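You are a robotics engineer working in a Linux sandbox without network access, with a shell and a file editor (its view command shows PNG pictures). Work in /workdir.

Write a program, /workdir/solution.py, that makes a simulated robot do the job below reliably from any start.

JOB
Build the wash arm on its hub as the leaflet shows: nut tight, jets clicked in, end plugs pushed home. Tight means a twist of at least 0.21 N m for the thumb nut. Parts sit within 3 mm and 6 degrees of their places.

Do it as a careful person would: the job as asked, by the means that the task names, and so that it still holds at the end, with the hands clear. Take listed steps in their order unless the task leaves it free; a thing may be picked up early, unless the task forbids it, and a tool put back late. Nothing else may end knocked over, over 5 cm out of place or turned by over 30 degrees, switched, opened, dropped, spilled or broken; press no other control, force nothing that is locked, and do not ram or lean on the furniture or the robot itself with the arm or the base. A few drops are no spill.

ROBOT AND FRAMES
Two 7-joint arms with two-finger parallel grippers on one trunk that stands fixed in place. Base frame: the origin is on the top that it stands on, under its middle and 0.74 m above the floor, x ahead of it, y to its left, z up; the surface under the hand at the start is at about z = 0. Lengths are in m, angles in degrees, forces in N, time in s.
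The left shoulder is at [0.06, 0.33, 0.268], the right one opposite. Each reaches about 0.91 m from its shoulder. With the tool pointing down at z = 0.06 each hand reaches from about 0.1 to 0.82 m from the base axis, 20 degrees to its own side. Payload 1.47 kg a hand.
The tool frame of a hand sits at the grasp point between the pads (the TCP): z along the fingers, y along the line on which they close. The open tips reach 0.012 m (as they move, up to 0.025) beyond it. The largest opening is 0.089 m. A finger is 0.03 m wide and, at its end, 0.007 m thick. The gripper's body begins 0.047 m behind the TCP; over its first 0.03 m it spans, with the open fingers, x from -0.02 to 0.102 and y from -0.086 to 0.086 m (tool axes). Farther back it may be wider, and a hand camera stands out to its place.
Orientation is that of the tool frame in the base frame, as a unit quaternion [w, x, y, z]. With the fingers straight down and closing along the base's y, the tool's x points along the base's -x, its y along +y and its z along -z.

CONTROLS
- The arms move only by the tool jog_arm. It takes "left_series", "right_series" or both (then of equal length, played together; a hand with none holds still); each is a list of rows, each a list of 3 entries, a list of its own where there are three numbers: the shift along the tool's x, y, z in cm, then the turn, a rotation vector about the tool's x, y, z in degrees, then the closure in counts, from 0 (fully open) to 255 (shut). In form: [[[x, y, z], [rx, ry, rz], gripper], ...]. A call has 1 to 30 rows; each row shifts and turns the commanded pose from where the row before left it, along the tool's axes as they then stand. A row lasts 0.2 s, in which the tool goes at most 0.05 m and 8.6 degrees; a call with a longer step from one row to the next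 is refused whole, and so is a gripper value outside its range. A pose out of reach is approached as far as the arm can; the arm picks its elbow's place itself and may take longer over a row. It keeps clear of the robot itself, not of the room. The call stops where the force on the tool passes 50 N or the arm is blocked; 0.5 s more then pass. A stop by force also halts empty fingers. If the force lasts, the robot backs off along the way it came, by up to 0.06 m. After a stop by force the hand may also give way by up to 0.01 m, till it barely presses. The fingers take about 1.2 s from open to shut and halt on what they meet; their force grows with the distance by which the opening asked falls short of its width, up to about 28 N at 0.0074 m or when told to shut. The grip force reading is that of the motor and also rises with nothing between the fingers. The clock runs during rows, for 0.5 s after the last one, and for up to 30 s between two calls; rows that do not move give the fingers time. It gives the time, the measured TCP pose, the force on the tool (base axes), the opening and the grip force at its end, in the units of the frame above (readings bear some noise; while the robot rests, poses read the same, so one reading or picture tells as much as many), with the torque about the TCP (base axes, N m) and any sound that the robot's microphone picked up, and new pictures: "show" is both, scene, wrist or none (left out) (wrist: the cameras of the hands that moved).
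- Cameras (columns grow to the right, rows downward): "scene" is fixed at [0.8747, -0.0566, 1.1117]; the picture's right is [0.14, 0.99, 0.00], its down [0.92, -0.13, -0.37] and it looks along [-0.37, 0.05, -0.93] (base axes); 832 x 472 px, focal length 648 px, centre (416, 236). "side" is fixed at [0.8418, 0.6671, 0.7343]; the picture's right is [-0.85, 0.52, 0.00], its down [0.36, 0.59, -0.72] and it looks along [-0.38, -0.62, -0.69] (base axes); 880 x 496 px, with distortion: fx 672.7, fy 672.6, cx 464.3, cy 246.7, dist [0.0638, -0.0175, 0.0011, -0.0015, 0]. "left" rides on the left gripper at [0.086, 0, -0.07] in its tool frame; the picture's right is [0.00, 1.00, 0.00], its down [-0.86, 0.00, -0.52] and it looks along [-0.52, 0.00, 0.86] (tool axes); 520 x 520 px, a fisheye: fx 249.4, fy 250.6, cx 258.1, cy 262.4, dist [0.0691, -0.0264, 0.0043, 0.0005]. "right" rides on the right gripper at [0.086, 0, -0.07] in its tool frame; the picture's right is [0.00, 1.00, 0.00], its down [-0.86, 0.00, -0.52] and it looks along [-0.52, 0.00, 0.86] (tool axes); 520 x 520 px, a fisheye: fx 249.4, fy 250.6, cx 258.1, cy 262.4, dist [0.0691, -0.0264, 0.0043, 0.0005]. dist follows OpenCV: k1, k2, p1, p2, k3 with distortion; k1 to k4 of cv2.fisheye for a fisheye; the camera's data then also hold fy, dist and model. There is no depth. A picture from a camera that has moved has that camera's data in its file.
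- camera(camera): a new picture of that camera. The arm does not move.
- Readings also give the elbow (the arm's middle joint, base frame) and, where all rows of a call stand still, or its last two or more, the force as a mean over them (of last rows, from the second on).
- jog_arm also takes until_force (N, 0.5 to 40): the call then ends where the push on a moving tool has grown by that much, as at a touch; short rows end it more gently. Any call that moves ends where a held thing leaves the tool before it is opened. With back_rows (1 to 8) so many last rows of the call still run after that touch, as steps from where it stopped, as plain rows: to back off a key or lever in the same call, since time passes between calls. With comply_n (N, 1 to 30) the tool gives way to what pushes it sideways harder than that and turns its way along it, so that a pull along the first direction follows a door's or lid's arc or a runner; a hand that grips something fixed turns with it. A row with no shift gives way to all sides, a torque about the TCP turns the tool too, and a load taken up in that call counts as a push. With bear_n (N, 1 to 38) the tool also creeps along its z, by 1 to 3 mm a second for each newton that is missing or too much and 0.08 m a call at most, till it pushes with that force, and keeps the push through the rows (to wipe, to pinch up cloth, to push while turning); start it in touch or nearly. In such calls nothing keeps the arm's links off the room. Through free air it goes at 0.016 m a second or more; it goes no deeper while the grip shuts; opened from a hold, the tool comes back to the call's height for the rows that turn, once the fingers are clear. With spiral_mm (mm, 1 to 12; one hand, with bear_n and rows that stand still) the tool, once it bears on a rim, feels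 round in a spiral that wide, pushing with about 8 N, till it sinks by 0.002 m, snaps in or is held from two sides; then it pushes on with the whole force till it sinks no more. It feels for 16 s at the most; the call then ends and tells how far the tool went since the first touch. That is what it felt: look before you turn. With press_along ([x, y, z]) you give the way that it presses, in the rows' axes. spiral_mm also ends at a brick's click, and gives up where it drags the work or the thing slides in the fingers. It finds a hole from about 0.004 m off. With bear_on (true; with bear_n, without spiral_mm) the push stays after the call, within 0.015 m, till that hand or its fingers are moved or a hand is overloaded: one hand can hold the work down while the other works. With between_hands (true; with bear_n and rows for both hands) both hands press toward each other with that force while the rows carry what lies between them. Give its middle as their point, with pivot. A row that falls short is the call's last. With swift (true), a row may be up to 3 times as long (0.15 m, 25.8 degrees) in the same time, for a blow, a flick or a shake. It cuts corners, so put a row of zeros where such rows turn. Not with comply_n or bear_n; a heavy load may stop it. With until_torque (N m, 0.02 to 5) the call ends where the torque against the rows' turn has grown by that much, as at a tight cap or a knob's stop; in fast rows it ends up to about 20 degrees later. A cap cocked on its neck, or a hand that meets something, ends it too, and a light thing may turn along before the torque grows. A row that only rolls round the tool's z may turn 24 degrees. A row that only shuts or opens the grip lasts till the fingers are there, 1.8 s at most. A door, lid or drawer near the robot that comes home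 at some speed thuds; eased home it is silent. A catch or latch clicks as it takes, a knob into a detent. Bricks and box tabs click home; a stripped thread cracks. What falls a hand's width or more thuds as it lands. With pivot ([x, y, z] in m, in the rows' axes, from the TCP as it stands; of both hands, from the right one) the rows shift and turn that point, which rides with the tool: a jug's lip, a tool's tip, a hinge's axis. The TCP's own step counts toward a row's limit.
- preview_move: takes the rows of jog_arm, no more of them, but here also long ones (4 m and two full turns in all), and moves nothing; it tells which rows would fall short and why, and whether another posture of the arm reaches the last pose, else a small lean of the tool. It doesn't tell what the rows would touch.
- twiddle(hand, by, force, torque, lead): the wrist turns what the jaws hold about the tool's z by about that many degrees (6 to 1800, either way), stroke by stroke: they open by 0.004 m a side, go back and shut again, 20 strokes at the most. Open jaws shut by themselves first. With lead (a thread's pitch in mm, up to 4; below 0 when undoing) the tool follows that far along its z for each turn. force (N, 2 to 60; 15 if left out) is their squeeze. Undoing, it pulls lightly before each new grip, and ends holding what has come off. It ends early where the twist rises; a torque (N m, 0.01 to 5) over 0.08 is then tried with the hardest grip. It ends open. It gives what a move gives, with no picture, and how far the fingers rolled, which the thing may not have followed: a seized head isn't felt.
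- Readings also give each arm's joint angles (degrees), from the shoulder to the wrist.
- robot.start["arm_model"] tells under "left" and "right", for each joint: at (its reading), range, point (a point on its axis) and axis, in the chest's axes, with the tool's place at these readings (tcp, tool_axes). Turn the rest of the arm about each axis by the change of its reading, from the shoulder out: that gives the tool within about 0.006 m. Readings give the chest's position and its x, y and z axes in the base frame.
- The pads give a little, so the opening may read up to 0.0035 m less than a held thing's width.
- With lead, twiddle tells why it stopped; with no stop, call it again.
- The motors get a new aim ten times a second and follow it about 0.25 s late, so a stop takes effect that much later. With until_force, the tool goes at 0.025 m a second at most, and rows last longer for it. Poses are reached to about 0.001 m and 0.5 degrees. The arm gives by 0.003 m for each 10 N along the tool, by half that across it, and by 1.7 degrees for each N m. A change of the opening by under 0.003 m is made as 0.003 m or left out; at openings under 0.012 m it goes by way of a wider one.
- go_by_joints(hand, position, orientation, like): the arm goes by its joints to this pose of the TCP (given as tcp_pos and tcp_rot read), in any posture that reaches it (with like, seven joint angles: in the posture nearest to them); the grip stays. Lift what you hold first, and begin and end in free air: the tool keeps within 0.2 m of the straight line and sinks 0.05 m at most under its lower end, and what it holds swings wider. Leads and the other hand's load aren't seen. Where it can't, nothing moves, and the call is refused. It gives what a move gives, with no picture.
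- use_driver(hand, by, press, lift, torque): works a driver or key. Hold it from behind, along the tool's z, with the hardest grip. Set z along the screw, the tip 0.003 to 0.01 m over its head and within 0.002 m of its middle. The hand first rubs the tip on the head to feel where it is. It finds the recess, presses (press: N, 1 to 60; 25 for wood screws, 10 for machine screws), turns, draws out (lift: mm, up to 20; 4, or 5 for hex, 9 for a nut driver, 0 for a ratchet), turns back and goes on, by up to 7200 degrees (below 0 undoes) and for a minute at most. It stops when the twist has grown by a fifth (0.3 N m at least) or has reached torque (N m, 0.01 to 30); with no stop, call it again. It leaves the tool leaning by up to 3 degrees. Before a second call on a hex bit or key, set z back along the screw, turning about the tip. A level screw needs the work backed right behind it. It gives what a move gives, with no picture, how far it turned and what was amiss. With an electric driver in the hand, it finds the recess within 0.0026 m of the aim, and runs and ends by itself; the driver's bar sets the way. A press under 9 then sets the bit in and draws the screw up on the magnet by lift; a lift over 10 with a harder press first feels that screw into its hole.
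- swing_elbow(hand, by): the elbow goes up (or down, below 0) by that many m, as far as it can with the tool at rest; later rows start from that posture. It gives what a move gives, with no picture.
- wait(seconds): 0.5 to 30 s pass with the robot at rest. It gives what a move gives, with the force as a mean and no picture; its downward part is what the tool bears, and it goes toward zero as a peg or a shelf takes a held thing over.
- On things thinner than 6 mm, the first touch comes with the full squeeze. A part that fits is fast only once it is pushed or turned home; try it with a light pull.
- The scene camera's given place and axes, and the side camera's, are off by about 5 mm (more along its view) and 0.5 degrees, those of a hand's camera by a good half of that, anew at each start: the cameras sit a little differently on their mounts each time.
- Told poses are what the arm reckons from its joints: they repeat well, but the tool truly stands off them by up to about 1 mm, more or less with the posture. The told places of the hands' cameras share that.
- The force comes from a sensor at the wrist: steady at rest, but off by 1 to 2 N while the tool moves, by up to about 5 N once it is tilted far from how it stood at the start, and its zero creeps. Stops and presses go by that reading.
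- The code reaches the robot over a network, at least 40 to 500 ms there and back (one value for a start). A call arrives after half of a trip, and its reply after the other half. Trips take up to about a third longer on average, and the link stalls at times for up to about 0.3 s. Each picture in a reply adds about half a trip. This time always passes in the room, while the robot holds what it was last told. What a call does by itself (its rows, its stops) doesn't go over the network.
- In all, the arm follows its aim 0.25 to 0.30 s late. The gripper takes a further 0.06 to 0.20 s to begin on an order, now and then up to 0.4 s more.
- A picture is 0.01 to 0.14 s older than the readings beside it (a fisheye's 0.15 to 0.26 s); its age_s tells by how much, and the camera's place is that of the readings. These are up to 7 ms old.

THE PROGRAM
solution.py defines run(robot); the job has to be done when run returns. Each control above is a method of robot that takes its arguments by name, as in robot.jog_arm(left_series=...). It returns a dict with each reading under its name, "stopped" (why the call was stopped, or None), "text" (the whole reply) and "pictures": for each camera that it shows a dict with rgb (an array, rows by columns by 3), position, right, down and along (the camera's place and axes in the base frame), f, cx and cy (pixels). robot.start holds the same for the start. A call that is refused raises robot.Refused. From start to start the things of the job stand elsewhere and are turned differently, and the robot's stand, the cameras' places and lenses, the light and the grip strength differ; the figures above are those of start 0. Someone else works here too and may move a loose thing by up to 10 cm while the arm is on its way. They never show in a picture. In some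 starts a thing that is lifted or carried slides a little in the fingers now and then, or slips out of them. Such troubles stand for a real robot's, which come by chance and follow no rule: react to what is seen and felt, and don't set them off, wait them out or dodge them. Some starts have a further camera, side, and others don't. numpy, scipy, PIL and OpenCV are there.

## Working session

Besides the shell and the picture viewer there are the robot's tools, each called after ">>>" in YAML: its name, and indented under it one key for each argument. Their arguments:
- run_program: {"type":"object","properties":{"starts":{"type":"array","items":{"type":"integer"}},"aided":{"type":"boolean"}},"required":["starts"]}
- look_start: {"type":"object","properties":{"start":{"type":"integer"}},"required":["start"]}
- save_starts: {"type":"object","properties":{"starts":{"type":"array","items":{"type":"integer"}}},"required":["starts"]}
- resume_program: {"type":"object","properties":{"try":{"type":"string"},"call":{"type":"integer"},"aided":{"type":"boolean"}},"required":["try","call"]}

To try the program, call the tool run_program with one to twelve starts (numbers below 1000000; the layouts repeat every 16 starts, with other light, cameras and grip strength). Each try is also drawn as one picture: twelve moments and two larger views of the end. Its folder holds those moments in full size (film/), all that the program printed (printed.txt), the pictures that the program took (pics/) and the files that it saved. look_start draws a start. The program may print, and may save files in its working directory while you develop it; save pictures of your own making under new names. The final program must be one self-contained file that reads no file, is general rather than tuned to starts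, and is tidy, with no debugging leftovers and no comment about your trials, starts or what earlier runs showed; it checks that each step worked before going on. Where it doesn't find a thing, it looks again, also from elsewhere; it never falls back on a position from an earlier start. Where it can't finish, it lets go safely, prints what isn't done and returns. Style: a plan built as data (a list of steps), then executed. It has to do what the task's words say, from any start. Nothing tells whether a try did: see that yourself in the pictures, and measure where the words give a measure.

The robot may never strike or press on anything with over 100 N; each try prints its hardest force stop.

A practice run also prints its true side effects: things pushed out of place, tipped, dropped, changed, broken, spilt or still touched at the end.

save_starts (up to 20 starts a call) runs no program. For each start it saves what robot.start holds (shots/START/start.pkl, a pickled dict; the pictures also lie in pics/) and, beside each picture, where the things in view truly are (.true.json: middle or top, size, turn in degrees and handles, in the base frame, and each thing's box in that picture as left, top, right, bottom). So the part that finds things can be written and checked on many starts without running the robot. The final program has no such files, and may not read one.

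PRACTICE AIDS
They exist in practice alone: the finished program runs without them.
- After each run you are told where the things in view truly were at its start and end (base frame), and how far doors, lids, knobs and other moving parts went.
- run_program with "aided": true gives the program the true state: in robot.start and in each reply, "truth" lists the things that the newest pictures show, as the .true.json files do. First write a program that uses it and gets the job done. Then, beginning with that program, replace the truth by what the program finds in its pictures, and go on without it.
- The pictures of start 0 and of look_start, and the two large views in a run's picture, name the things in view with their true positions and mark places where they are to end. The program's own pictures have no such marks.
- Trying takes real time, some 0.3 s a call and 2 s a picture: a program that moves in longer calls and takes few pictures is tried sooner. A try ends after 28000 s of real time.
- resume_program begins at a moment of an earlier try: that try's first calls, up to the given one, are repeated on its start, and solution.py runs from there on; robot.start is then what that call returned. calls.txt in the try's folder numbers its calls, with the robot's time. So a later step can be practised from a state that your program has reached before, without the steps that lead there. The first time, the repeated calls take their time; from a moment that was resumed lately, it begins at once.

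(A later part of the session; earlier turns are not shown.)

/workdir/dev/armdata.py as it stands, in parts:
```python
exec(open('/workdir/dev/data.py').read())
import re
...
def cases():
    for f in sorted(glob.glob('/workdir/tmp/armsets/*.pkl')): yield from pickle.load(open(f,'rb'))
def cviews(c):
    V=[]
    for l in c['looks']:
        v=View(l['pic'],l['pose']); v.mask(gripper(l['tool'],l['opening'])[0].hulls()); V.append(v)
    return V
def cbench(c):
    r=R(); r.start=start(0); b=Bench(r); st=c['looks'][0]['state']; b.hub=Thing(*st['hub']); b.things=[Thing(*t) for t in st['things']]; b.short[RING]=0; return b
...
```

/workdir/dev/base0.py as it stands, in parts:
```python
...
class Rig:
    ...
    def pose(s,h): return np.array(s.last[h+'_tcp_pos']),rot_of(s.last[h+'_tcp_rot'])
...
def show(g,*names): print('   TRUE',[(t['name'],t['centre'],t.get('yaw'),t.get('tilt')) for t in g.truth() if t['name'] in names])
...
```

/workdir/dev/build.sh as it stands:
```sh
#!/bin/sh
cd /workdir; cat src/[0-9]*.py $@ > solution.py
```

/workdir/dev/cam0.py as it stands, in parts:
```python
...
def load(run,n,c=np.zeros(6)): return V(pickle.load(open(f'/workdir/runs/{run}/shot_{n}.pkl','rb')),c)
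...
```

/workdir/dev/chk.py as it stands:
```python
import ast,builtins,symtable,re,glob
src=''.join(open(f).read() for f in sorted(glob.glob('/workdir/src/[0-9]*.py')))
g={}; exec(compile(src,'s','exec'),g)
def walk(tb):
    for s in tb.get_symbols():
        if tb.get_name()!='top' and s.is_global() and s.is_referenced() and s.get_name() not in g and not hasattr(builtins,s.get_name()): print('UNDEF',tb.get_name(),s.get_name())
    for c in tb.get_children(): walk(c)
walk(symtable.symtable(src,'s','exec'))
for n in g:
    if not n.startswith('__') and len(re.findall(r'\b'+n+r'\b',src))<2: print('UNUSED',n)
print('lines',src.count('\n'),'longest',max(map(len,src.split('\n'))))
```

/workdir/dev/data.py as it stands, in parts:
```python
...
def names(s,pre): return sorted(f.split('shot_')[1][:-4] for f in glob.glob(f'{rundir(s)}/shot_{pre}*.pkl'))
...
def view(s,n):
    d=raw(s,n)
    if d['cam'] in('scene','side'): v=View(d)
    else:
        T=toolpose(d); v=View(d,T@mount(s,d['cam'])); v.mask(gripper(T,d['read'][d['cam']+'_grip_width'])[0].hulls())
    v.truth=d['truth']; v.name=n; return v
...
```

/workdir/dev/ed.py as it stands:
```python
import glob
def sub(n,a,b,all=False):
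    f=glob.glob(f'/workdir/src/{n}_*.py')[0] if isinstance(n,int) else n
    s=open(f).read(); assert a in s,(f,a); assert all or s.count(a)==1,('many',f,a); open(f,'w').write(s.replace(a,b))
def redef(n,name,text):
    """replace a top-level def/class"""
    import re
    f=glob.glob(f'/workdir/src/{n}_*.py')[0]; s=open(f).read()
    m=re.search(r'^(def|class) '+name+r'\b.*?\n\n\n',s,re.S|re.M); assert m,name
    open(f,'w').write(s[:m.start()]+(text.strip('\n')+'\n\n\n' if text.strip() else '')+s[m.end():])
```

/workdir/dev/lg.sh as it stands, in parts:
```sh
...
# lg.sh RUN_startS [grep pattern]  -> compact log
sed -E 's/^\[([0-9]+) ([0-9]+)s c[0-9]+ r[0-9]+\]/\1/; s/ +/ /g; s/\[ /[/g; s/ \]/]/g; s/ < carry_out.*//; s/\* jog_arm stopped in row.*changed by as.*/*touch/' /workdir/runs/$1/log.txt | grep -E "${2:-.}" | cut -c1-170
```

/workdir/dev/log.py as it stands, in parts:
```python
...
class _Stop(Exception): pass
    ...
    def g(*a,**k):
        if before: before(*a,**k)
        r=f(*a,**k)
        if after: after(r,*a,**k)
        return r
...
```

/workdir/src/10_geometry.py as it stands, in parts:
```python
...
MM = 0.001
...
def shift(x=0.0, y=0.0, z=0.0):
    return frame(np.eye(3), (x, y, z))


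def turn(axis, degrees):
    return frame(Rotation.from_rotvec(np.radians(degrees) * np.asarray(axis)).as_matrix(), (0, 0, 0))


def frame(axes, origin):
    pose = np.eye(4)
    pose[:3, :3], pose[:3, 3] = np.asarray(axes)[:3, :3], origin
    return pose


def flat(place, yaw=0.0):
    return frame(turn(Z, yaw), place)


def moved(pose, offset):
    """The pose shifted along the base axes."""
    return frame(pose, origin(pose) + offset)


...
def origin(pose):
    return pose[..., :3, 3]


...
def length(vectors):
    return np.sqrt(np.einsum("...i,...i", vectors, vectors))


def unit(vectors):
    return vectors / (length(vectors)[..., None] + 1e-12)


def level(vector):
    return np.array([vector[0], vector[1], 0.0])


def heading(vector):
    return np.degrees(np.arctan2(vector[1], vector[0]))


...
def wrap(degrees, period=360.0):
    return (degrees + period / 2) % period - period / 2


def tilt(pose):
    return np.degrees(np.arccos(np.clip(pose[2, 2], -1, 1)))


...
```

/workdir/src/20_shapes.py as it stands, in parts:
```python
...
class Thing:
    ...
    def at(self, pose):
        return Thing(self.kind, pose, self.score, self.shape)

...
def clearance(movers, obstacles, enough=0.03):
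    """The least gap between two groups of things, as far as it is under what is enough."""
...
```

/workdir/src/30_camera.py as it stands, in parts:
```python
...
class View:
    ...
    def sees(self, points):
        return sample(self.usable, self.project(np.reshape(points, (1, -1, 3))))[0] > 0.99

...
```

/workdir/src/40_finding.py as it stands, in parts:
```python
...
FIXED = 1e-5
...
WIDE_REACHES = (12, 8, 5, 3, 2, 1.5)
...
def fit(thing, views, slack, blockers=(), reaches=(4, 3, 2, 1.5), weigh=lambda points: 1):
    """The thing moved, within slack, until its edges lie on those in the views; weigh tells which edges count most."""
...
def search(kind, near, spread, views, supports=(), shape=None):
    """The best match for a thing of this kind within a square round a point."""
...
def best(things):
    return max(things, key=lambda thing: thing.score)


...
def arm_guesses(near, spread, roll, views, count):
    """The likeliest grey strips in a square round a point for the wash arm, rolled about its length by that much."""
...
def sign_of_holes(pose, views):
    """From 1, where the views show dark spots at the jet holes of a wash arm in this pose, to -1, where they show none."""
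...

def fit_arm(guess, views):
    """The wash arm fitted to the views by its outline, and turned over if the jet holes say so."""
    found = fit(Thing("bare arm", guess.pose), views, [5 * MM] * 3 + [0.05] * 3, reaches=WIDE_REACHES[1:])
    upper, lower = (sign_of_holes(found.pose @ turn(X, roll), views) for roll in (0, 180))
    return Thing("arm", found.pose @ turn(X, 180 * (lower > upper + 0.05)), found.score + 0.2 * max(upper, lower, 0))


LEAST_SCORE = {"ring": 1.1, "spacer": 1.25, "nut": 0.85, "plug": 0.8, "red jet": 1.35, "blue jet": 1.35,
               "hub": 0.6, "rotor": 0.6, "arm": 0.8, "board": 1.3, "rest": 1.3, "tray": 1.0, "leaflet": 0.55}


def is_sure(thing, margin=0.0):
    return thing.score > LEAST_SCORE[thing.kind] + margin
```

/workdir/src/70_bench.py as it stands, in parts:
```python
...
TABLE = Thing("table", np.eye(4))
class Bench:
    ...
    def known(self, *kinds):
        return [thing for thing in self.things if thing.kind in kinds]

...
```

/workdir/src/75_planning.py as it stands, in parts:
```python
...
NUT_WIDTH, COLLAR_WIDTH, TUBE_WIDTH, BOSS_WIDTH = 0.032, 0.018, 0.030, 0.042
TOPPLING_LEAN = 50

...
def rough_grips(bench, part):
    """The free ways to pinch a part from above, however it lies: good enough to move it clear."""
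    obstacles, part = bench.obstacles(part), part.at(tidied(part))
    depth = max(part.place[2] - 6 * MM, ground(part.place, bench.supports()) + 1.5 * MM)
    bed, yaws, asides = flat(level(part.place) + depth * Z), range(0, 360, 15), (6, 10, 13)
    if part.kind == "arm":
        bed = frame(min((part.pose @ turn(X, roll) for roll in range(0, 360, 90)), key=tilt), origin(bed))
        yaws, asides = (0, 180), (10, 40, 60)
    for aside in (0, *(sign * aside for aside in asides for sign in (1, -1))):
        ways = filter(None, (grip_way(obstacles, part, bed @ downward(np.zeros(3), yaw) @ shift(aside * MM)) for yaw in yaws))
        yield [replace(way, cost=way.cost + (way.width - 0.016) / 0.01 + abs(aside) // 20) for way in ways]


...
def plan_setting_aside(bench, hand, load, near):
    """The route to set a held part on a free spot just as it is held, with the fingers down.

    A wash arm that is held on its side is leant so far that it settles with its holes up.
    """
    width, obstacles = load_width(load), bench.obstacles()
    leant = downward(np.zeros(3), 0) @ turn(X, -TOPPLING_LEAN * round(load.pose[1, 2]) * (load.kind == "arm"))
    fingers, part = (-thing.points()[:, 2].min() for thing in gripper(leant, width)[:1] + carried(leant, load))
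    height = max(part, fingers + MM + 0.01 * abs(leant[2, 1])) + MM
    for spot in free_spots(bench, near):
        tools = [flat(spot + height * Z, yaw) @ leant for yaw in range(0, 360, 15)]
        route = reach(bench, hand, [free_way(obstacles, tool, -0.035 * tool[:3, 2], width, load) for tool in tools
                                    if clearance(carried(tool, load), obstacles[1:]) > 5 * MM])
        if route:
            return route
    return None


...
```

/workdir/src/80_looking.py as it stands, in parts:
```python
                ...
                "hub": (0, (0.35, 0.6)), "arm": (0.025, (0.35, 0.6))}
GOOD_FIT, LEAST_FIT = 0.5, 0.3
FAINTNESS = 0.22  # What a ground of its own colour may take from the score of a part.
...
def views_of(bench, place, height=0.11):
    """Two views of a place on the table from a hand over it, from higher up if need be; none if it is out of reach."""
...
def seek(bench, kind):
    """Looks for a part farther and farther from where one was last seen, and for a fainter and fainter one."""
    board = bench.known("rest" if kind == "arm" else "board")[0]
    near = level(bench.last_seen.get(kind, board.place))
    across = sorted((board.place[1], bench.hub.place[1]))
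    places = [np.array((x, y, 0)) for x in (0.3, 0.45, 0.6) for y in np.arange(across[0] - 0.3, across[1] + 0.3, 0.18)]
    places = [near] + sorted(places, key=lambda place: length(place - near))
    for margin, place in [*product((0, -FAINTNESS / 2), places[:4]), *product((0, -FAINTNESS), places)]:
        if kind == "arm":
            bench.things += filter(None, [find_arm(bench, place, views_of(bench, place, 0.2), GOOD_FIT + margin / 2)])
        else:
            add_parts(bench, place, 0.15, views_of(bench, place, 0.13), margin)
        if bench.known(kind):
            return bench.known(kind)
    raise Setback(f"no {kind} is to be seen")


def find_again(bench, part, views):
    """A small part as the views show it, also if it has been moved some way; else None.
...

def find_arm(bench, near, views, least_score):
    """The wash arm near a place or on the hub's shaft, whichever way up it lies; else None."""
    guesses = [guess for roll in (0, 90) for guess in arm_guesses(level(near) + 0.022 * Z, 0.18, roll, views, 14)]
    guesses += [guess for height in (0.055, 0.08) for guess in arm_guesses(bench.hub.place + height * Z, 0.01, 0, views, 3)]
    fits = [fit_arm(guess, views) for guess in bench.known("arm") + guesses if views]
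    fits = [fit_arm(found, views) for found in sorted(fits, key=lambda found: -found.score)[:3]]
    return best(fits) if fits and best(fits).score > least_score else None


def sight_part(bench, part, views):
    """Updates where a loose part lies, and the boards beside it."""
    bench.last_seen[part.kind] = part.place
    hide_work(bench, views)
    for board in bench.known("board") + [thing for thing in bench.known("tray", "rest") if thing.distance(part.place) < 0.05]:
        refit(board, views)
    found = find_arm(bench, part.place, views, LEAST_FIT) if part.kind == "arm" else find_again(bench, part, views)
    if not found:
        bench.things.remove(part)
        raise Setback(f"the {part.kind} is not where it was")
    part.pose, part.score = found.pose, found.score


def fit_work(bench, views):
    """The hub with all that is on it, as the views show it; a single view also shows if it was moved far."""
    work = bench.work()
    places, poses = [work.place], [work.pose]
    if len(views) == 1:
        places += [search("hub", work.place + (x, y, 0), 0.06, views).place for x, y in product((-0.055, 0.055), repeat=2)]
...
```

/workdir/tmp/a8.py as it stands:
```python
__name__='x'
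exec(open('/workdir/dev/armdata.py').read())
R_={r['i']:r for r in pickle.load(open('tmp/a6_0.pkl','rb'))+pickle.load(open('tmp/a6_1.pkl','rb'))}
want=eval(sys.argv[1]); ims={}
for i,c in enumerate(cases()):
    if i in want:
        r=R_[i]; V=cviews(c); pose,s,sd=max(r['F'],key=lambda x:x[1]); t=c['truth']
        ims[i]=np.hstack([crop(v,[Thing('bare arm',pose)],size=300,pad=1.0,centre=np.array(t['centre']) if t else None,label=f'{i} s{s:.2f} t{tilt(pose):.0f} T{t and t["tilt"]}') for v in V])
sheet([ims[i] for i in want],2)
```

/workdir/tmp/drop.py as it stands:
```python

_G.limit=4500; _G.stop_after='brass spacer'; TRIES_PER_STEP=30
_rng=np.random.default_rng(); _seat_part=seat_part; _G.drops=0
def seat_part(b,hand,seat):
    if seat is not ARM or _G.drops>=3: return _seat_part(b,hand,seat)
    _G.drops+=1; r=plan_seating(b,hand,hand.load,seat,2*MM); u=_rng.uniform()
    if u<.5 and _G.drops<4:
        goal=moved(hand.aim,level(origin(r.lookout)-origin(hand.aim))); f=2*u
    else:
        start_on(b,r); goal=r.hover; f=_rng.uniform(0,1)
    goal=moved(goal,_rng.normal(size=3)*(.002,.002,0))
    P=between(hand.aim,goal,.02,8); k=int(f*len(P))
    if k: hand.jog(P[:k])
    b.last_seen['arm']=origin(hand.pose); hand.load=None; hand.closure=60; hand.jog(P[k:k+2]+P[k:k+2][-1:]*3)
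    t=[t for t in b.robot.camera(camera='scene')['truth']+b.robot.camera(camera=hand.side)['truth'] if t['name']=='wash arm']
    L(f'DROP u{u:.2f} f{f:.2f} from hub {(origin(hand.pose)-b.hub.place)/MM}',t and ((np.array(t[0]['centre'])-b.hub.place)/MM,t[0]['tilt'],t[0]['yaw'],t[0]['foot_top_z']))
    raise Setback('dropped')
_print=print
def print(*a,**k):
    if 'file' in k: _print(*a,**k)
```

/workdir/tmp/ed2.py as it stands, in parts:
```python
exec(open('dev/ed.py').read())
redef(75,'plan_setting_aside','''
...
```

View /workdir/tmp/a.png

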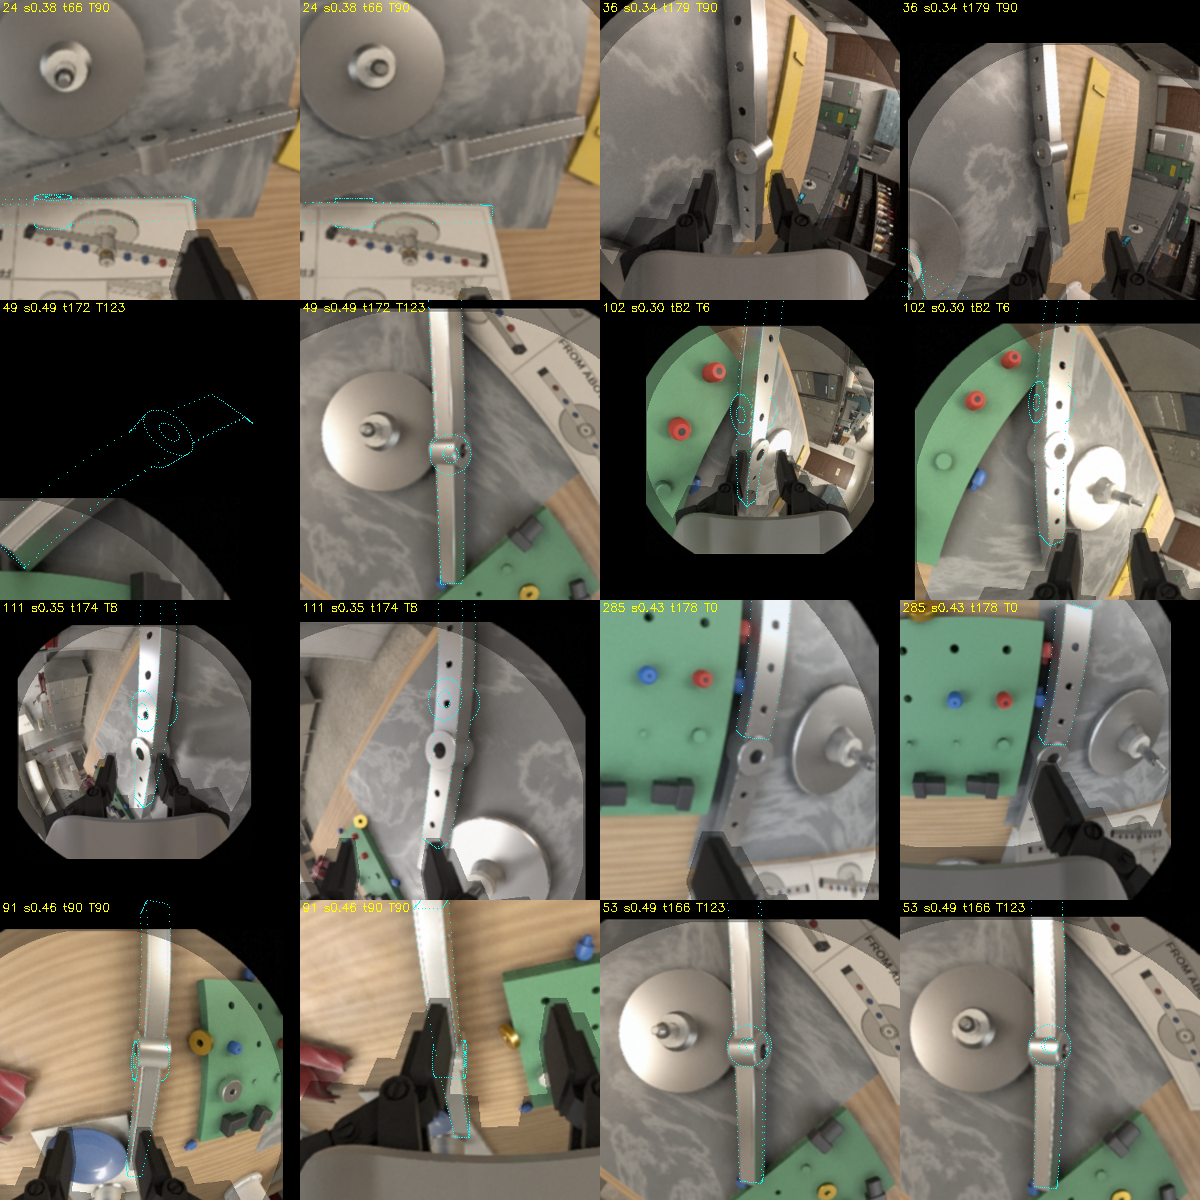

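```bash
cd /workdir && awk -F'[][ ]' '$2>=86 && $2<=176' runs/039_start1205/log.txt | sed -E 's/ c[0-9]+ r[0-9]+//; s/ q\[.*//' | grep -v "\* " | cut -c1-150; echo; awk -F'[][ ]' '$2>=88 && $2<=106' runs/039_start80/log.txt | sed -E 's/ c[0-9]+ r[0-9]+//; s/ q\[.*//' | grep -v "\* " | cut -c1-150
```

```text
[86 247s] DROP u0.56 f0.82 from hub [  2.8  -0.3 139.7] (array([-83.3, -82.8,  21. ]), 90, -74.0, [-0.006, 0.048])
[86 247s] SETBACK dropped < seat_part < fit_part < carry_out < attempt < run < run < <module> < _run_code < _run_module_as_main
[86 247s]   > let_go
[87 250s] STEP fit the wash arm
[87 250s]   > seek
[87 250s]   route left [408.8 -72.6 200. ] z[ 0. -0. -1.] cam0 w75 o89 cost0.2
[91 258s]   route left [420.  16. 200.] z[ 0. -0. -1.] cam0 w75 o89 cost0.1
[94 269s]   route left [ 420. -164.  200.] z[ 0. -0. -1.] cam0 w75 o89 cost0.2
[97 282s]   route left [270.  16. 200.] z[ 0. -0. -1.] cam0 w75 o89 cost0.3
[100 295s]   route left [ 340.1 -167.   170.9] z[ 0. -0. -1.] cam0 w75 o89 cost0.2
[103 306s]    part arm [ 364.1 -155.4   21.4] t81 h-73.6 s0.58 ERR[-2.9 -1.4  0.4] (t90 y-74.0)
[103 306s]   > swing_until
[103 306s]   > regrip
[103 306s]   route left [ 367.2 -155.3   40.1] z[-0.2 -0.  -1. ] cam-74 w32 o46 cost2.5
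[106 319s]    part arm [ 367.4 -151.9   17.9] t94 h-73.6 s0.82 ERR[ 0.4  2.1 -3.1] (t90 y-74.0)
[107 325s]    part arm [ 366.7 -151.6   19. ] t93 h-73.7 s0.70 ERR[-0.3  2.4 -2. ] (t90 y-74.0)
[109 334s]    feel 4 short 0.5 F[ 0.6 -0.1  0.1]
[111 338s]    took w32.0 (plan 32.0) load [-0.2  0.  18.8] ax[ -0.1 100.    0.2]
[111 338s]   > lay_down
[111 338s]   route left [ 464.1 -215.4   44.5] z[-0.4 -0.7 -0.6] cam-30 w32 o46 cost0.4
[115 347s]    feel 3 short 0.8 F[ 0.4 -0.1 -2.7]
[119 355s]    part arm [ 446.3 -249.8   20.5] t91 h-36.3 s0.80 ERR[-1.7  0.2 -0.5] (t90 y-36.0)
[119 355s]   route right [ 425.1 -271.   170.9] z[ 0. -0. -1.] cam45 w75 o89 cost0.5
[126 377s]    part arm [ 448.7 -250.5   21.1] t92 h-36.4 s0.66 ERR[ 0.7 -0.5  0.1] (t90 y-36.0)
[126 377s]   > regrip
[126 377s]   route right [ 449.7 -250.6   39.9] z[-0. -0. -1.] cam-36 w32 o46 cost2.6
[129 390s]    part arm [ 441.3 -252.3    6.3] t103 h-36.0 s0.67 ERR[ -6.7  -2.3 -14.7] (t90 y-36.0)
[130 395s]    part arm [ 447.6 -248.5   18.4] t89 h-36.1 s0.61 ERR[-0.4  1.5 -2.6] (t90 y-36.0)
[132 405s]    feel 4 short 0.4 F[-0.4 -0.1  0.4]
[134 409s]    took w32.0 (plan 32.0) load [-0.1  0.  18.9] ax[  0.3 100.    0.2]
[134 409s]   > lay_down
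[134 409s]   route right [ 508.7 -250.5   44.5] z[ 0.  -0.8 -0.6] cam0 w32 o46 cost0.2
[137 416s]    feel 3 short 1.0 F[-0.3 -0.7 -2.5]
[141 423s]    part arm [ 509.3 -289.8   20.5] t90 h2.0 s0.87 ERR[-0.7  0.2 -0.5] (t90 y2.0)
[141 423s]   route right [ 479.3 -289.8  170.9] z[ 0. -0. -1.] cam0 w75 o89 cost0.2
[146 437s]    part arm [ 508.7 -290.8   22.6] t86 h2.0 s0.55 ERR[-1.3 -0.8  1.6] (t90 y2.0)
[146 437s]   > regrip
[146 437s]   route right [ 509.1 -289.4   41.4] z[-0.  -0.1 -1. ] cam2 w32 o46 cost2.0
[149 448s]    part arm [ 509.7 -290.    19.5] t89 h1.8 s0.66 ERR[-0.3 -0.  -1.5] (t90 y2.0)
[150 454s]    part arm [ 510.  -289.5   21.1] t89 h2.0 s0.67 ERR[0.  0.5 0.1] (t90 y2.0)
[152 463s]    feel 4 short 0.2 F[-0.2 -0.3  0. ]
[154 467s]    took w32.0 (plan 32.0) load [-0.2  0.  19.1] ax[  0.  100.    0.1]
[154 467s]   > lay_down
[154 467s]   route right [ 568.7 -310.8   44.5] z[ 0.  -0.8 -0.6] cam0 w32 o46 cost0.2
[158 475s]    feel 3 short 0.8 F[ 0.  -0.9 -2.3]
[162 482s]    part arm [ 568.9 -306.8   14.9] t179 h-2.0 s0.69 ERR[-1.1  0.2 -1.1] (t180 y-2.0)
[162 482s]   route right [ 538.9 -306.8  170.9] z[ 0. -0. -1.] cam0 w75 o89 cost0.2
[167 496s]    part arm [ 569.6 -307.1   16.4] t175 h-1.9 s0.67 ERR[-0.4 -0.1  0.4] (t180 y-2.0)
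[167 496s]   route right [ 569.9 -304.5   44.5] z[-0.  -0.1 -1. ] cam-2 w42 o56 cost1.6
[170 507s]    part arm [ 568.7 -305.6   13.9] t177 h-1.0 s0.50 ERR[-1.3  1.4 -2.1] (t180 y-2.0)
[171 512s]    part arm [ 569.7 -306.1   15.4] t180 h-1.9 s0.60 ERR[-0.3  0.9 -0.6] (t180 y-2.0)
[173 520s]    feel 4 short 0.3 F[-0.2 -0.3  0.6]
[175 525s]    took w42.1 (plan 41.7) load [ 0.  0. 28.] ax[ -0.3   0.2 100. ]
[175 525s]   > pass_over
[175 525s]   route right [450. -48. 300.] z[ 0.  1. -0.] cam119 w42 o56 cost1.2

[88 233s]    part arm [555.2 -67.3  21.3] t93 h-43.0 s0.63 ERR[1.2 0.7 0.3] (t90 y137.0)
[88 233s]   > swing_until
[88 233s]   > regrip
[88 233s]   route right [554.  -67.5  40.1] z[ 0.1  0.  -1. ] cam-43 w32 o46 cost2.2
[91 243s]    part arm [554.5 -67.2  21.2] t89 h-43.0 s0.61 ERR[0.5 0.8 0.2] (t90 y137.0)
[92 249s]    part arm [554.4 -67.4  21.6] t89 h-42.9 s0.59 ERR[0.4 0.6 0.6] (t90 y137.0)
[94 258s]    feel 4 short 0.8 F[0.2 0.1 0. ]
[96 261s]    took w32.0 (plan 32.0) load [ 0.5  0.  19. ] ax[  -0.1 -100.     0.2]
[96 261s]   > lay_down
[96 261s]   route right [ 575.2 -127.3   44.5] z[ 0.5  0.5 -0.6] cam-45 w32 o46 cost0.9
[100 270s]    feel 3 short 0.5 F[ 2.2  1.1 -1.4]
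[104 276s]    part arm [ 574.6 -128.2   18.7] t7 h-44.8 s0.82 ERR[ 0.6  1.8 -0.3] (t8 y135.0)
[104 276s]   route right [ 576.4 -127.2   36. ] z[-0.1 -0.1 -1. ] cam-45 w42 o56 cost1.7
```

```bash
cd /workdir && export OMP_NUM_THREADS=1 OPENBLAS_NUM_THREADS=1 && python3 - <<'EOF'
exec(open('dev/ed.py').read())
sub(75,'TOPPLING_LEAN = 50','TOPPLING_LEAN = 55')
sub(75,'fingers + MM + 0.01 * abs(leant[2, 1])) + MM','fingers + MM + 4 * MM * abs(leant[2, 1])) + MM')
sub(75,'''        bed = frame(min((part.pose @ turn(X, roll) for roll in range(0, 360, 90)), key=tilt), origin(bed))
        yaws, asides = (0, 180), (10, 40, 60)
''','''        bed, yaws, asides = min((part.pose @ turn(X, roll) for roll in range(0, 360, 90)), key=tilt), (0, 180), (10, 40, 60)
''')
redef(40,'fit_arm','''
def fit_arm(guess, views):
    """The wash arm fitted to the views by its outline, and turned over if the jet holes say so.

    A lone straight edge must not pass for it, so the fainter of its two long sides counts most.
    """
    found = fit(Thing("bare arm", guess.pose), views, [5 * MM] * 3 + [0.05] * 3, reaches=WIDE_REACHES[1:])
    across = np.cross(Z, found.pose[:3, 0])
    fainter = min(fit(found.at(found.pose), views, [FIXED] * 6, reaches=WIDE_REACHES[-1:],
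                      weigh=lambda points: 2 + np.sign(side * (points - found.place) @ across) * 1.5).score for side in (1, -1))
    upper, lower = (sign_of_holes(found.pose @ turn(X, roll), views) for roll in (0, 180))
    return Thing("arm", found.pose @ turn(X, 180 * (lower > upper + 0.05)), fainter + 0.2 * max(upper, lower, 0))
''')
redef(80,'find_arm','''
def find_arm(bench, near, views, least_score):
    """The wash arm near a place or on the hub's shaft, whichever way up it lies and whatever props it; else None."""
    def likeliest(guesses):
        fits = (fit_arm(guess, views) for guess in guesses)
        return sorted((found for found in fits if clearance([found], solid) > -0.012), key=lambda found: -found.score)[:3]

    solid = [TABLE] + bench.known("leaflet", "tray", "board")
    guesses = [guess for roll in (0, 90) for guess in arm_guesses(level(near) + 0.022 * Z, 0.18, roll, views, 14)]
    guesses += [guess for height in (0.055, 0.08) for guess in arm_guesses(bench.hub.place + height * Z, 0.01, 0, views, 3)]
    fits = likeliest(bench.known("arm") * bool(views) + guesses)
    fits += [found.at(moved(found.pose, rise * unit(views[-1].eye - found.place)) @ turn(Y, side * 330 * rise))
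             for found in fits[:2] for rise in (0.02, 0.045) for side in (1, -1) if fits[0].score < GOOD_FIT]
    return next((found for found in likeliest(likeliest(fits)) if found.score > least_score), None)


def find_arm_again(bench, arm, views):
    """The wash arm as the views show it; else None. One view alone is only asked where it has got to, not how it lies."""
    if len(views) > 1:
        return find_arm(bench, arm.place, views, LEAST_FIT)
    guesses = [arm] + arm_guesses(arm.place, 0.12, 90 * (45 < tilt(arm.pose) < 135), views, 8)
    swings = [wrap(heading(guess.pose[:3, 0]) - heading(arm.pose[:3, 0]), 180) for guess in guesses]
    fits = [fit(arm.at(frame(turn(Z, swing) @ arm.pose, guess.place)), views, [5 * MM, 5 * MM, 0.5 * MM, 0.01, 0.01, 0.05], reaches=WIDE_REACHES)
            for guess, swing in zip(guesses, swings)]
    fits[0].score += 0.05
    return best(fits) if best(fits).score > LEAST_FIT else None
''')
sub(80,'''    found = find_arm(bench, part.place, views, LEAST_FIT) if part.kind == "arm" else find_again(bench, part, views)
''','''    found = (find_arm_again if part.kind == "arm" else find_again)(bench, part, views)
''')
EOF
cat > tmp/a9.py <<'EOF'
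__name__='x'
exec(open('/workdir/dev/armdata.py').read())
R_=[]
for i,c in enumerate(cases()):
    t=c['truth']
    if i%2!=int(sys.argv[1]) or (c['run'].endswith('83') and i%8>1 and not (t and length(level(c['looks'][1]['tool'][:3,3]-t['centre']))<.15)): continue
    if c['calls'][1]-c['calls'][0]>1 and not c['sighted']: continue
    V=cviews(c); b=cbench(c); near=c['looks'][1]['tool'][:3,3]+.03*unit(level(c['looks'][1]['tool'][:3,0])); t0=time.time()
    A=b.known('arm')
    if not c['sighted']: b.things=[x for x in b.things if x.kind!='arm']
    f=find_arm(b,A[0].place if c['sighted'] and A else near,V,0); g=None
    if c['sighted'] and A: g=find_arm_again(b,A[0],V[:1])
    R_.append(dict(i=i,run=c['run'],calls=c['calls'],truth=t,near=near,sighted=c['sighted'],F=[(f.pose,f.score,0)] if f else [],g=g and (g.pose,g.score),prior=A and A[0].pose,dt=time.time()-t0))
    pickle.dump(R_,open(f'tmp/a6_{sys.argv[1]}.pkl','wb'))
EOF
(python3 tmp/a9.py 0 > tmp/d3.txt 2>&1 &) ; timeout 570 python3 tmp/a9.py 1 > tmp/d4.txt 2>&1; cat tmp/d3.txt tmp/d4.txt
```

```text
(no output)
```

```bash
cd /workdir; pgrep -fa a9.py; cat > tmp/a7.py <<'EOF'
exec(open('/workdir/dev/data.py').read())
np.set_printoptions(precision=2)
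R_=sorted(pickle.load(open('tmp/a6_0.pkl','rb'))+pickle.load(open('tmp/a6_1.pkl','rb')),key=lambda r:r['i']); print(len(R_),R_[-1]['i'],np.mean([r['dt'] for r in R_]))
TR,FA,E,E1=[],[],[],[]
def isok(pose,t,d=.012): return t and length(origin(pose)-t['centre'])<d and abs(wrap(heading(pose[:3,0])-t['yaw'],180))<5
for r in R_:
    t=r['truth']; got=False
    for pose,s,sd in r['F']:
        near=t and length(level(origin(pose)-t['centre']))<.1 and abs(wrap(heading(pose[:3,0])-t['yaw'],180))<10
        row=(round(s,2),r['i'],round(tilt(pose)),t and t['tilt'])
        if isok(pose,t): TR.append(row); got=True; E.append((round(length(origin(pose)-t['centre'])/MM,1),r['i'],t['tilt']))
        elif not near: FA.append(row)
    if t and not got and length(level(r['near']-t['centre']))<.12: print('miss',r['i'],r['run'][9:],r['calls'],t['centre'],t['tilt'],r['sighted'],f"{max([x[1] for x in r['F']]+[0]):.2f}")
    if r['sighted'] and t and not isinstance(r['prior'],list) and isok(r['prior'],t,.03):
        E1.append((r['i'],round(length(origin(r['prior'])-t['centre'])/MM),r['g'] and round(length(origin(r['g'][0])-t['centre'])/MM),r['g'] and round(r['g'][1],2)))
f=lambda L:str(L).replace('np.float64','').replace(' ','')
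print('true',len(TR),f(sorted(TR)[:14])); print('false',len(FA),f(sorted(FA)[::-1][:10]))
print('attitude wrong',f([r[1:] for r in TR if abs(r[2]-r[3])>25])); print('err',f(sorted(E)[::-1][:14]),np.median([e[0] for e in E])); print('single',f([e for e in E1 if e[2] is None or e[2]>3 or e[3]<.45]),len(E1))
EOF
python3 tmp/a7.py
```

```text
146 285 6.113162644921917
miss 13 1204 (148, 149) [0.552, -0.09, 0.021] 90 False 0.48
miss 20 1205 (54, 55) [0.595, -0.41, 0.026] 0 True 0.74
miss 62 1205 (296, 297) [0.409, 0.009, 0.027] 123 False 0.33
miss 132 83 (81, 82) [0.417, -0.641, 0.066] 15 False 0.40
miss 153 83 (145, 146) [0.417, -0.641, 0.066] 15 False 0.29
miss 229 83 (592, 593) [0.417, -0.641, 0.066] 15 False 0.39
miss 245 83 (845, 846) [0.417, -0.641, 0.066] 15 False 0.23
miss 251 83 (896, 897) [0.417, -0.641, 0.066] 15 False 0.26
miss 283 87 (450, 451) [0.445, 0.211, 0.016] 0 False 0.38
true 95 [((0.34),80,71,180),((0.37),23,69,90),((0.4),15,92,90),((0.4),27,71,90),((0.41),50,99,123),((0.41),98,167,90),((0.42),25,109,90),((0.44),59,166,123),((0.45),52,165,123),((0.45),54,165,123),((0.45),55,165,123),((0.45),66,92,111),((0.47),96,168,90),((0.48),7,71,90)]
false 41 [((0.74),20,178,0),((0.42),285,178,0),((0.4),132,83,15),((0.35),249,156,15),((0.34),232,162,15),((0.33),145,167,15),((0.33),62,92,123),((0.32),217,176,15),((0.32),9,178,90),((0.31),135,109,15)]
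attitude wrong [(52,165,123),(54,165,123),(55,165,123),(59,166,123),(80,71,180),(96,168,90),(98,167,90)]
err [((8.4),66,111),((7.9),50,123),((7.7),121,11),((7.3),59,123),((7.2),279,0),((7.0),23,90),((6.4),54,123),((6.2),55,123),((6.1),89,90),((5.7),27,90),((5.7),25,90),((5.4),52,123),((5.1),96,90),((5.0),282,0)] 1.7
single [(4,10,7,(0.4)),(17,23,144,(0.38)),(32,3,3,(0.41)),(35,1,1,(0.36)),(36,26,21,(0.45)),(39,23,None,None),(54,10,10,(0.78)),(55,12,12,(0.81)),(66,7,5,(0.73)),(67,8,7,(0.39)),(68,24,None,None),(70,8,7,(0.64)),(75,3,4,(0.3)),(76,23,None,None),(90,4,4,(0.79)),(101,4,4,(0.78)),(102,16,168,(0.37)),(110,1,46,(0.36)),(111,20,174,(0.44)),(122,8,7,(0.38)),(257,7,6,(0.68)),(269,5,5,(0.45)),(276,7,7,(0.43)),(281,7,5,(0.41))] 56
```

```bash
cd /workdir && export OMP_NUM_THREADS=1 OPENBLAS_NUM_THREADS=1 && python3 - <<'EOF'
exec(open('dev/ed.py').read())
redef(80,'find_arm_again','''
def find_arm_again(bench, arm, views):
    """The wash arm as the views show it; else None. One view alone cannot tell how it lies unless its holes show."""
    guesses = [arm, search("arm", arm.place, 0.11, views)]
    found = best(fit(guess, views, [5 * MM, 5 * MM, MM] + [0.05] * 3, reaches=WIDE_REACHES) for guess in guesses)
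    if found.score > GOOD_FIT and sign_of_holes(found.pose, views) > 0.15:
        return found
    return find_arm(bench, arm.place, views, LEAST_FIT) if len(views) > 1 else arm
''')
EOF
cat > tmp/a10.py <<'EOF'
__name__='x'
exec(open('/workdir/dev/armdata.py').read())
def quick(arm,V,t):
    f=best(fit(g,V,[5*MM,5*MM,MM]+[.05]*3,reaches=WIDE_REACHES) for g in [arm,search('arm',arm.place,.11,V)])
    h=sign_of_holes(f.pose,V); return f"{'*' if f.score>.5 and h>.15 else ' '}{f.score:.2f} h{h:.2f} e{length(f.place-t['centre'])/MM:.0f} t{tilt(f.pose):.0f}"
if sys.argv[1]=='0':
    for s in range(16):
        V=[view(s,n) for n in names(s,'arm')]; t=[x for v in V for x in v.truth if x['name']=='wash arm'][0]
        a=Thing('arm',flat(level(t['centre'])+(.004,-.003,.025),t['yaw']+1)); print(s,t['tilt'],'|',' | '.join(quick(a,v,t) for v in(V[:1],V[:2],V[1:])),flush=True)
else:
  for i,c in enumerate(cases()):
    t=c['truth']; b=cbench(c); A=b.known('arm')
    if c['sighted'] and t and A and length(A[0].place-t['centre'])<.04:
        V=cviews(c); a=A[0] if i%2 else Thing('arm',flat(level(t['centre'])+.025*Z,t['yaw']))
        r=[quick(a,v,t) for v in (V[:1],V)]
        if (t['tilt']<20)!=(r[1][0]=='*') or t['tilt']>20 and r[0][0]=='*' or t['tilt']<20 and i<25: print(i,t['tilt'],'|',' | '.join(r),flush=True)
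EOF
(python3 tmp/a10.py 0 > tmp/d3.txt 2>&1 &) ; timeout 570 python3 tmp/a10.py 1 > tmp/d4.txt 2>&1; cat tmp/d3.txt; echo; cat tmp/d4.txt
```

```text
0 7 | *0.78 h1.00 e1 t6 | *0.75 h1.00 e0 t6 | *0.71 h0.83 e1 t6
1 5 | *0.71 h1.00 e1 t5 | *0.68 h1.00 e1 t5 | *0.66 h1.00 e1 t5
2 6 | *0.80 h1.00 e2 t5 | *0.69 h1.00 e1 t6 | *0.80 h0.83 e0 t6
3 5 | *0.75 h1.00 e1 t7 | *0.67 h1.00 e0 t5 |  0.49 h0.83 e0 t4
4 0 | *0.67 h0.67 e2 t1 | *0.63 h0.83 e2 t1 | *0.55 h0.92 e3 t1
5 0 | *0.84 h1.00 e1 t1 | *0.78 h1.00 e1 t0 | *0.76 h0.83 e1 t0
6 5 | *0.81 h1.00 e1 t5 | *0.81 h1.00 e1 t5 | *0.80 h0.83 e1 t5
7 0 | *0.81 h1.00 e1 t1 | *0.81 h1.00 e1 t1 | *0.80 h0.92 e1 t1
8 0 | *0.75 h1.00 e1 t1 | *0.59 h1.00 e2 t1 | *0.58 h0.83 e1 t0
9 0 | *0.74 h0.67 e1 t0 | *0.63 h0.83 e1 t1 | *0.56 h1.00 e1 t0
10 7 | *0.73 h1.00 e2 t7 | *0.66 h1.00 e2 t7 | *0.61 h1.00 e1 t7
11 5 | *0.66 h0.67 e2 t5 | *0.67 h0.83 e2 t5 | *0.70 h1.00 e2 t5
12 0 | *0.82 h1.00 e1 t0 | *0.80 h1.00 e1 t0 | *0.74 h0.92 e0 t0
13 8 | *0.77 h1.00 e1 t7 | *0.77 h1.00 e0 t7 | *0.71 h1.00 e0 t7
14 0 | *0.63 h1.00 e2 t5 | *0.54 h1.00 e1 t2 | *0.55 h1.00 e1 t1
15 6 | *0.61 h1.00 e1 t6 | *0.63 h1.00 e1 t6 | *0.67 h1.00 e1 t6

0 0 | *0.65 h0.83 e1 t6 | *0.66 h0.67 e1 t6
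2 4 | *0.55 h0.83 e4 t9 | *0.63 h0.75 e2 t6
4 0 | *0.55 h0.83 e5 t8 | *0.68 h0.67 e2 t7
20 0 | *0.74 h0.67 e3 t12 | *0.63 h0.75 e1 t1
22 0 |  0.36 h-0.29 e30 t9 |  0.25 h0.00 e22 t9
104 7 | *0.53 h0.67 e2 t6 |  0.49 h0.67 e0 t6
111 8 |  0.27 h-0.84 e159 t21 |  0.21 h-0.85 e154 t9
```

```bash
cd /workdir && export OMP_NUM_THREADS=1 OPENBLAS_NUM_THREADS=1 && sed -i 's/centre=np.array(t\[.centre.\]) if t else None,//; s/size=300/size=330/' tmp/a8.py && python3 tmp/a8.py '[20,13]'
```

```text
(no output)
```

View /workdir/tmp/a.png

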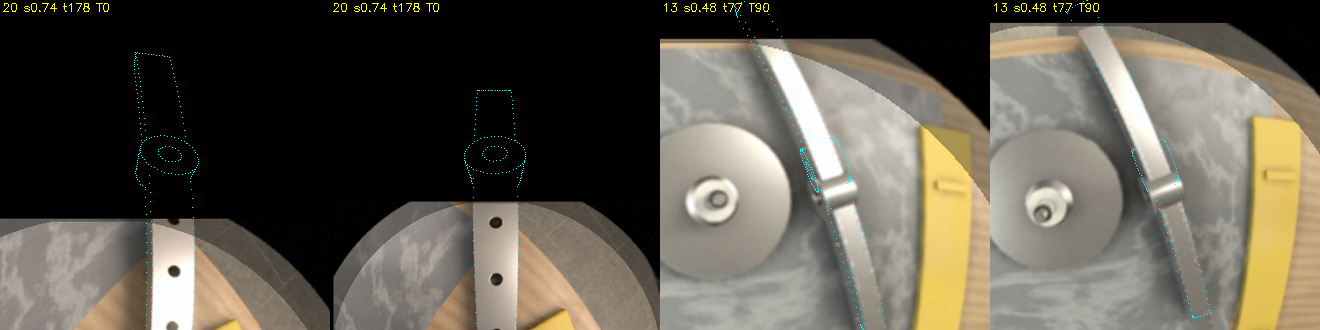

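```bash
cd /workdir && export OMP_NUM_THREADS=1 OPENBLAS_NUM_THREADS=1 && python3 - <<'EOF'
exec(open('dev/ed.py').read())
redef(80,'find_arm','''
def find_arm(bench, near, views, least_score):
    """The wash arm near a place or on the hub's shaft, whichever way up it lies and whatever props it; else None."""
    def is_possible(arm):
        solid = [TABLE] + bench.known("leaflet", "tray", "board")
        return any(view.sees(arm.place) for view in views) and clearance([arm], solid) > -0.012

    def likeliest(guesses):
        return sorted(filter(is_possible, (fit_arm(guess, views) for guess in guesses)), key=lambda found: -found.score)[:3]

    def variants(arm):
        yield from (arm.pose @ shift(slide) for slide in (0, -0.025, 0.025))
        for rise, side in product((0.02, 0.045), (1, -1)):
            yield moved(arm.pose, rise * unit(views[-1].eye - arm.place)) @ turn(Y, side * np.degrees(rise / 0.17))

    guesses = [guess for roll in (0, 90) for guess in arm_guesses(level(near) + 0.022 * Z, 0.18, roll, views, 14)]
    guesses += [guess for height in (0.055, 0.08) for guess in arm_guesses(bench.hub.place + height * Z, 0.01, 0, views, 3)]
    fits = likeliest(arm.at(pose) for arm in likeliest(bench.known("arm") * bool(views) + guesses) for pose in variants(arm))
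    return next((found for found in likeliest(fits) if found.score > least_score), None)
''')
sub('tmp/a9.py',"    if c['sighted'] and A: g=find_arm_again(b,A[0],V[:1])\n","")
EOF
(python3 tmp/a9.py 0 > tmp/d3.txt 2>&1 &) ; timeout 570 python3 tmp/a9.py 1 > tmp/d4.txt 2>&1; cat tmp/d3.txt tmp/d4.txt; python3 tmp/a7.py | grep -v ^single
```

```text
146 285 5.882325022187952
miss 13 1204 (148, 149) [0.552, -0.09, 0.021] 90 False 0.48
miss 62 1205 (296, 297) [0.409, 0.009, 0.027] 123 False 0.37
miss 132 83 (81, 82) [0.417, -0.641, 0.066] 15 False 0.40
miss 229 83 (592, 593) [0.417, -0.641, 0.066] 15 False 0.39
miss 245 83 (845, 846) [0.417, -0.641, 0.066] 15 False 0.23
miss 283 87 (450, 451) [0.445, 0.211, 0.016] 0 False 0.38
true 97 [((0.34),251,175,15),((0.37),23,69,90),((0.37),80,70,180),((0.37),153,176,15),((0.4),15,92,90),((0.4),27,71,90),((0.41),50,99,123),((0.42),25,109,90),((0.44),59,166,123),((0.45),52,165,123),((0.45),54,165,123),((0.45),55,165,123),((0.45),66,92,111),((0.47),96,168,90)]
false 40 [((0.5),285,1,0),((0.4),132,83,15),((0.39),83,53,180),((0.38),135,100,15),((0.37),62,94,123),((0.36),145,104,15),((0.36),9,177,90),((0.35),249,156,15),((0.35),232,162,15),((0.32),217,176,15)]
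attitude wrong [(52,165,123),(54,165,123),(55,165,123),(59,166,123),(80,70,180),(96,168,90),(153,176,15),(251,175,15)]
err [((8.4),66,111),((7.9),50,123),((7.5),121,11),((7.2),279,0),((7.2),59,123),((7.0),23,90),((6.3),55,123),((6.3),54,123),((5.7),27,90),((5.7),25,90),((5.5),52,123),((5.1),153,15),((5.1),96,90),((5.0),282,0)] 1.8
```

```bash
cd /workdir && python3 - <<'EOF'
exec(open('dev/ed.py').read())
sub(80,'def find_arm(bench, near, views, least_score):','def find_arm(bench, near, views, margin):')
sub(80,'if found.score > least_score), None)','if found.score > FAIR_FIT + margin / 2), None)')
sub(80,'find_arm(bench, arm.place, views, LEAST_FIT) if','find_arm(bench, arm.place, views, -FAINTNESS) if')
sub(80,'views_of(bench, place, 0.2), GOOD_FIT + margin / 2)','views_of(bench, place, 0.2), margin)')
sub(80,'GOOD_FIT, LEAST_FIT = 0.5, 0.3','GOOD_FIT, FAIR_FIT, LEAST_FIT = 0.5, 0.46, 0.3')
EOF
python3 dev/chk.py; rm -rf tmp/armsets; sed -i 's/_G.limit=4500/_G.limit=3600/; s/TRIES_PER_STEP=30/TRIES_PER_STEP=14/' tmp/drop.py; dev/build.sh dev/log.py tmp/drop.py && python3 -c "import solution" && rm -f log.txt full.txt && mkdir -p snap/040 && cp src/*.py snap/040/
```

```text
lines 2398 longest 144
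```

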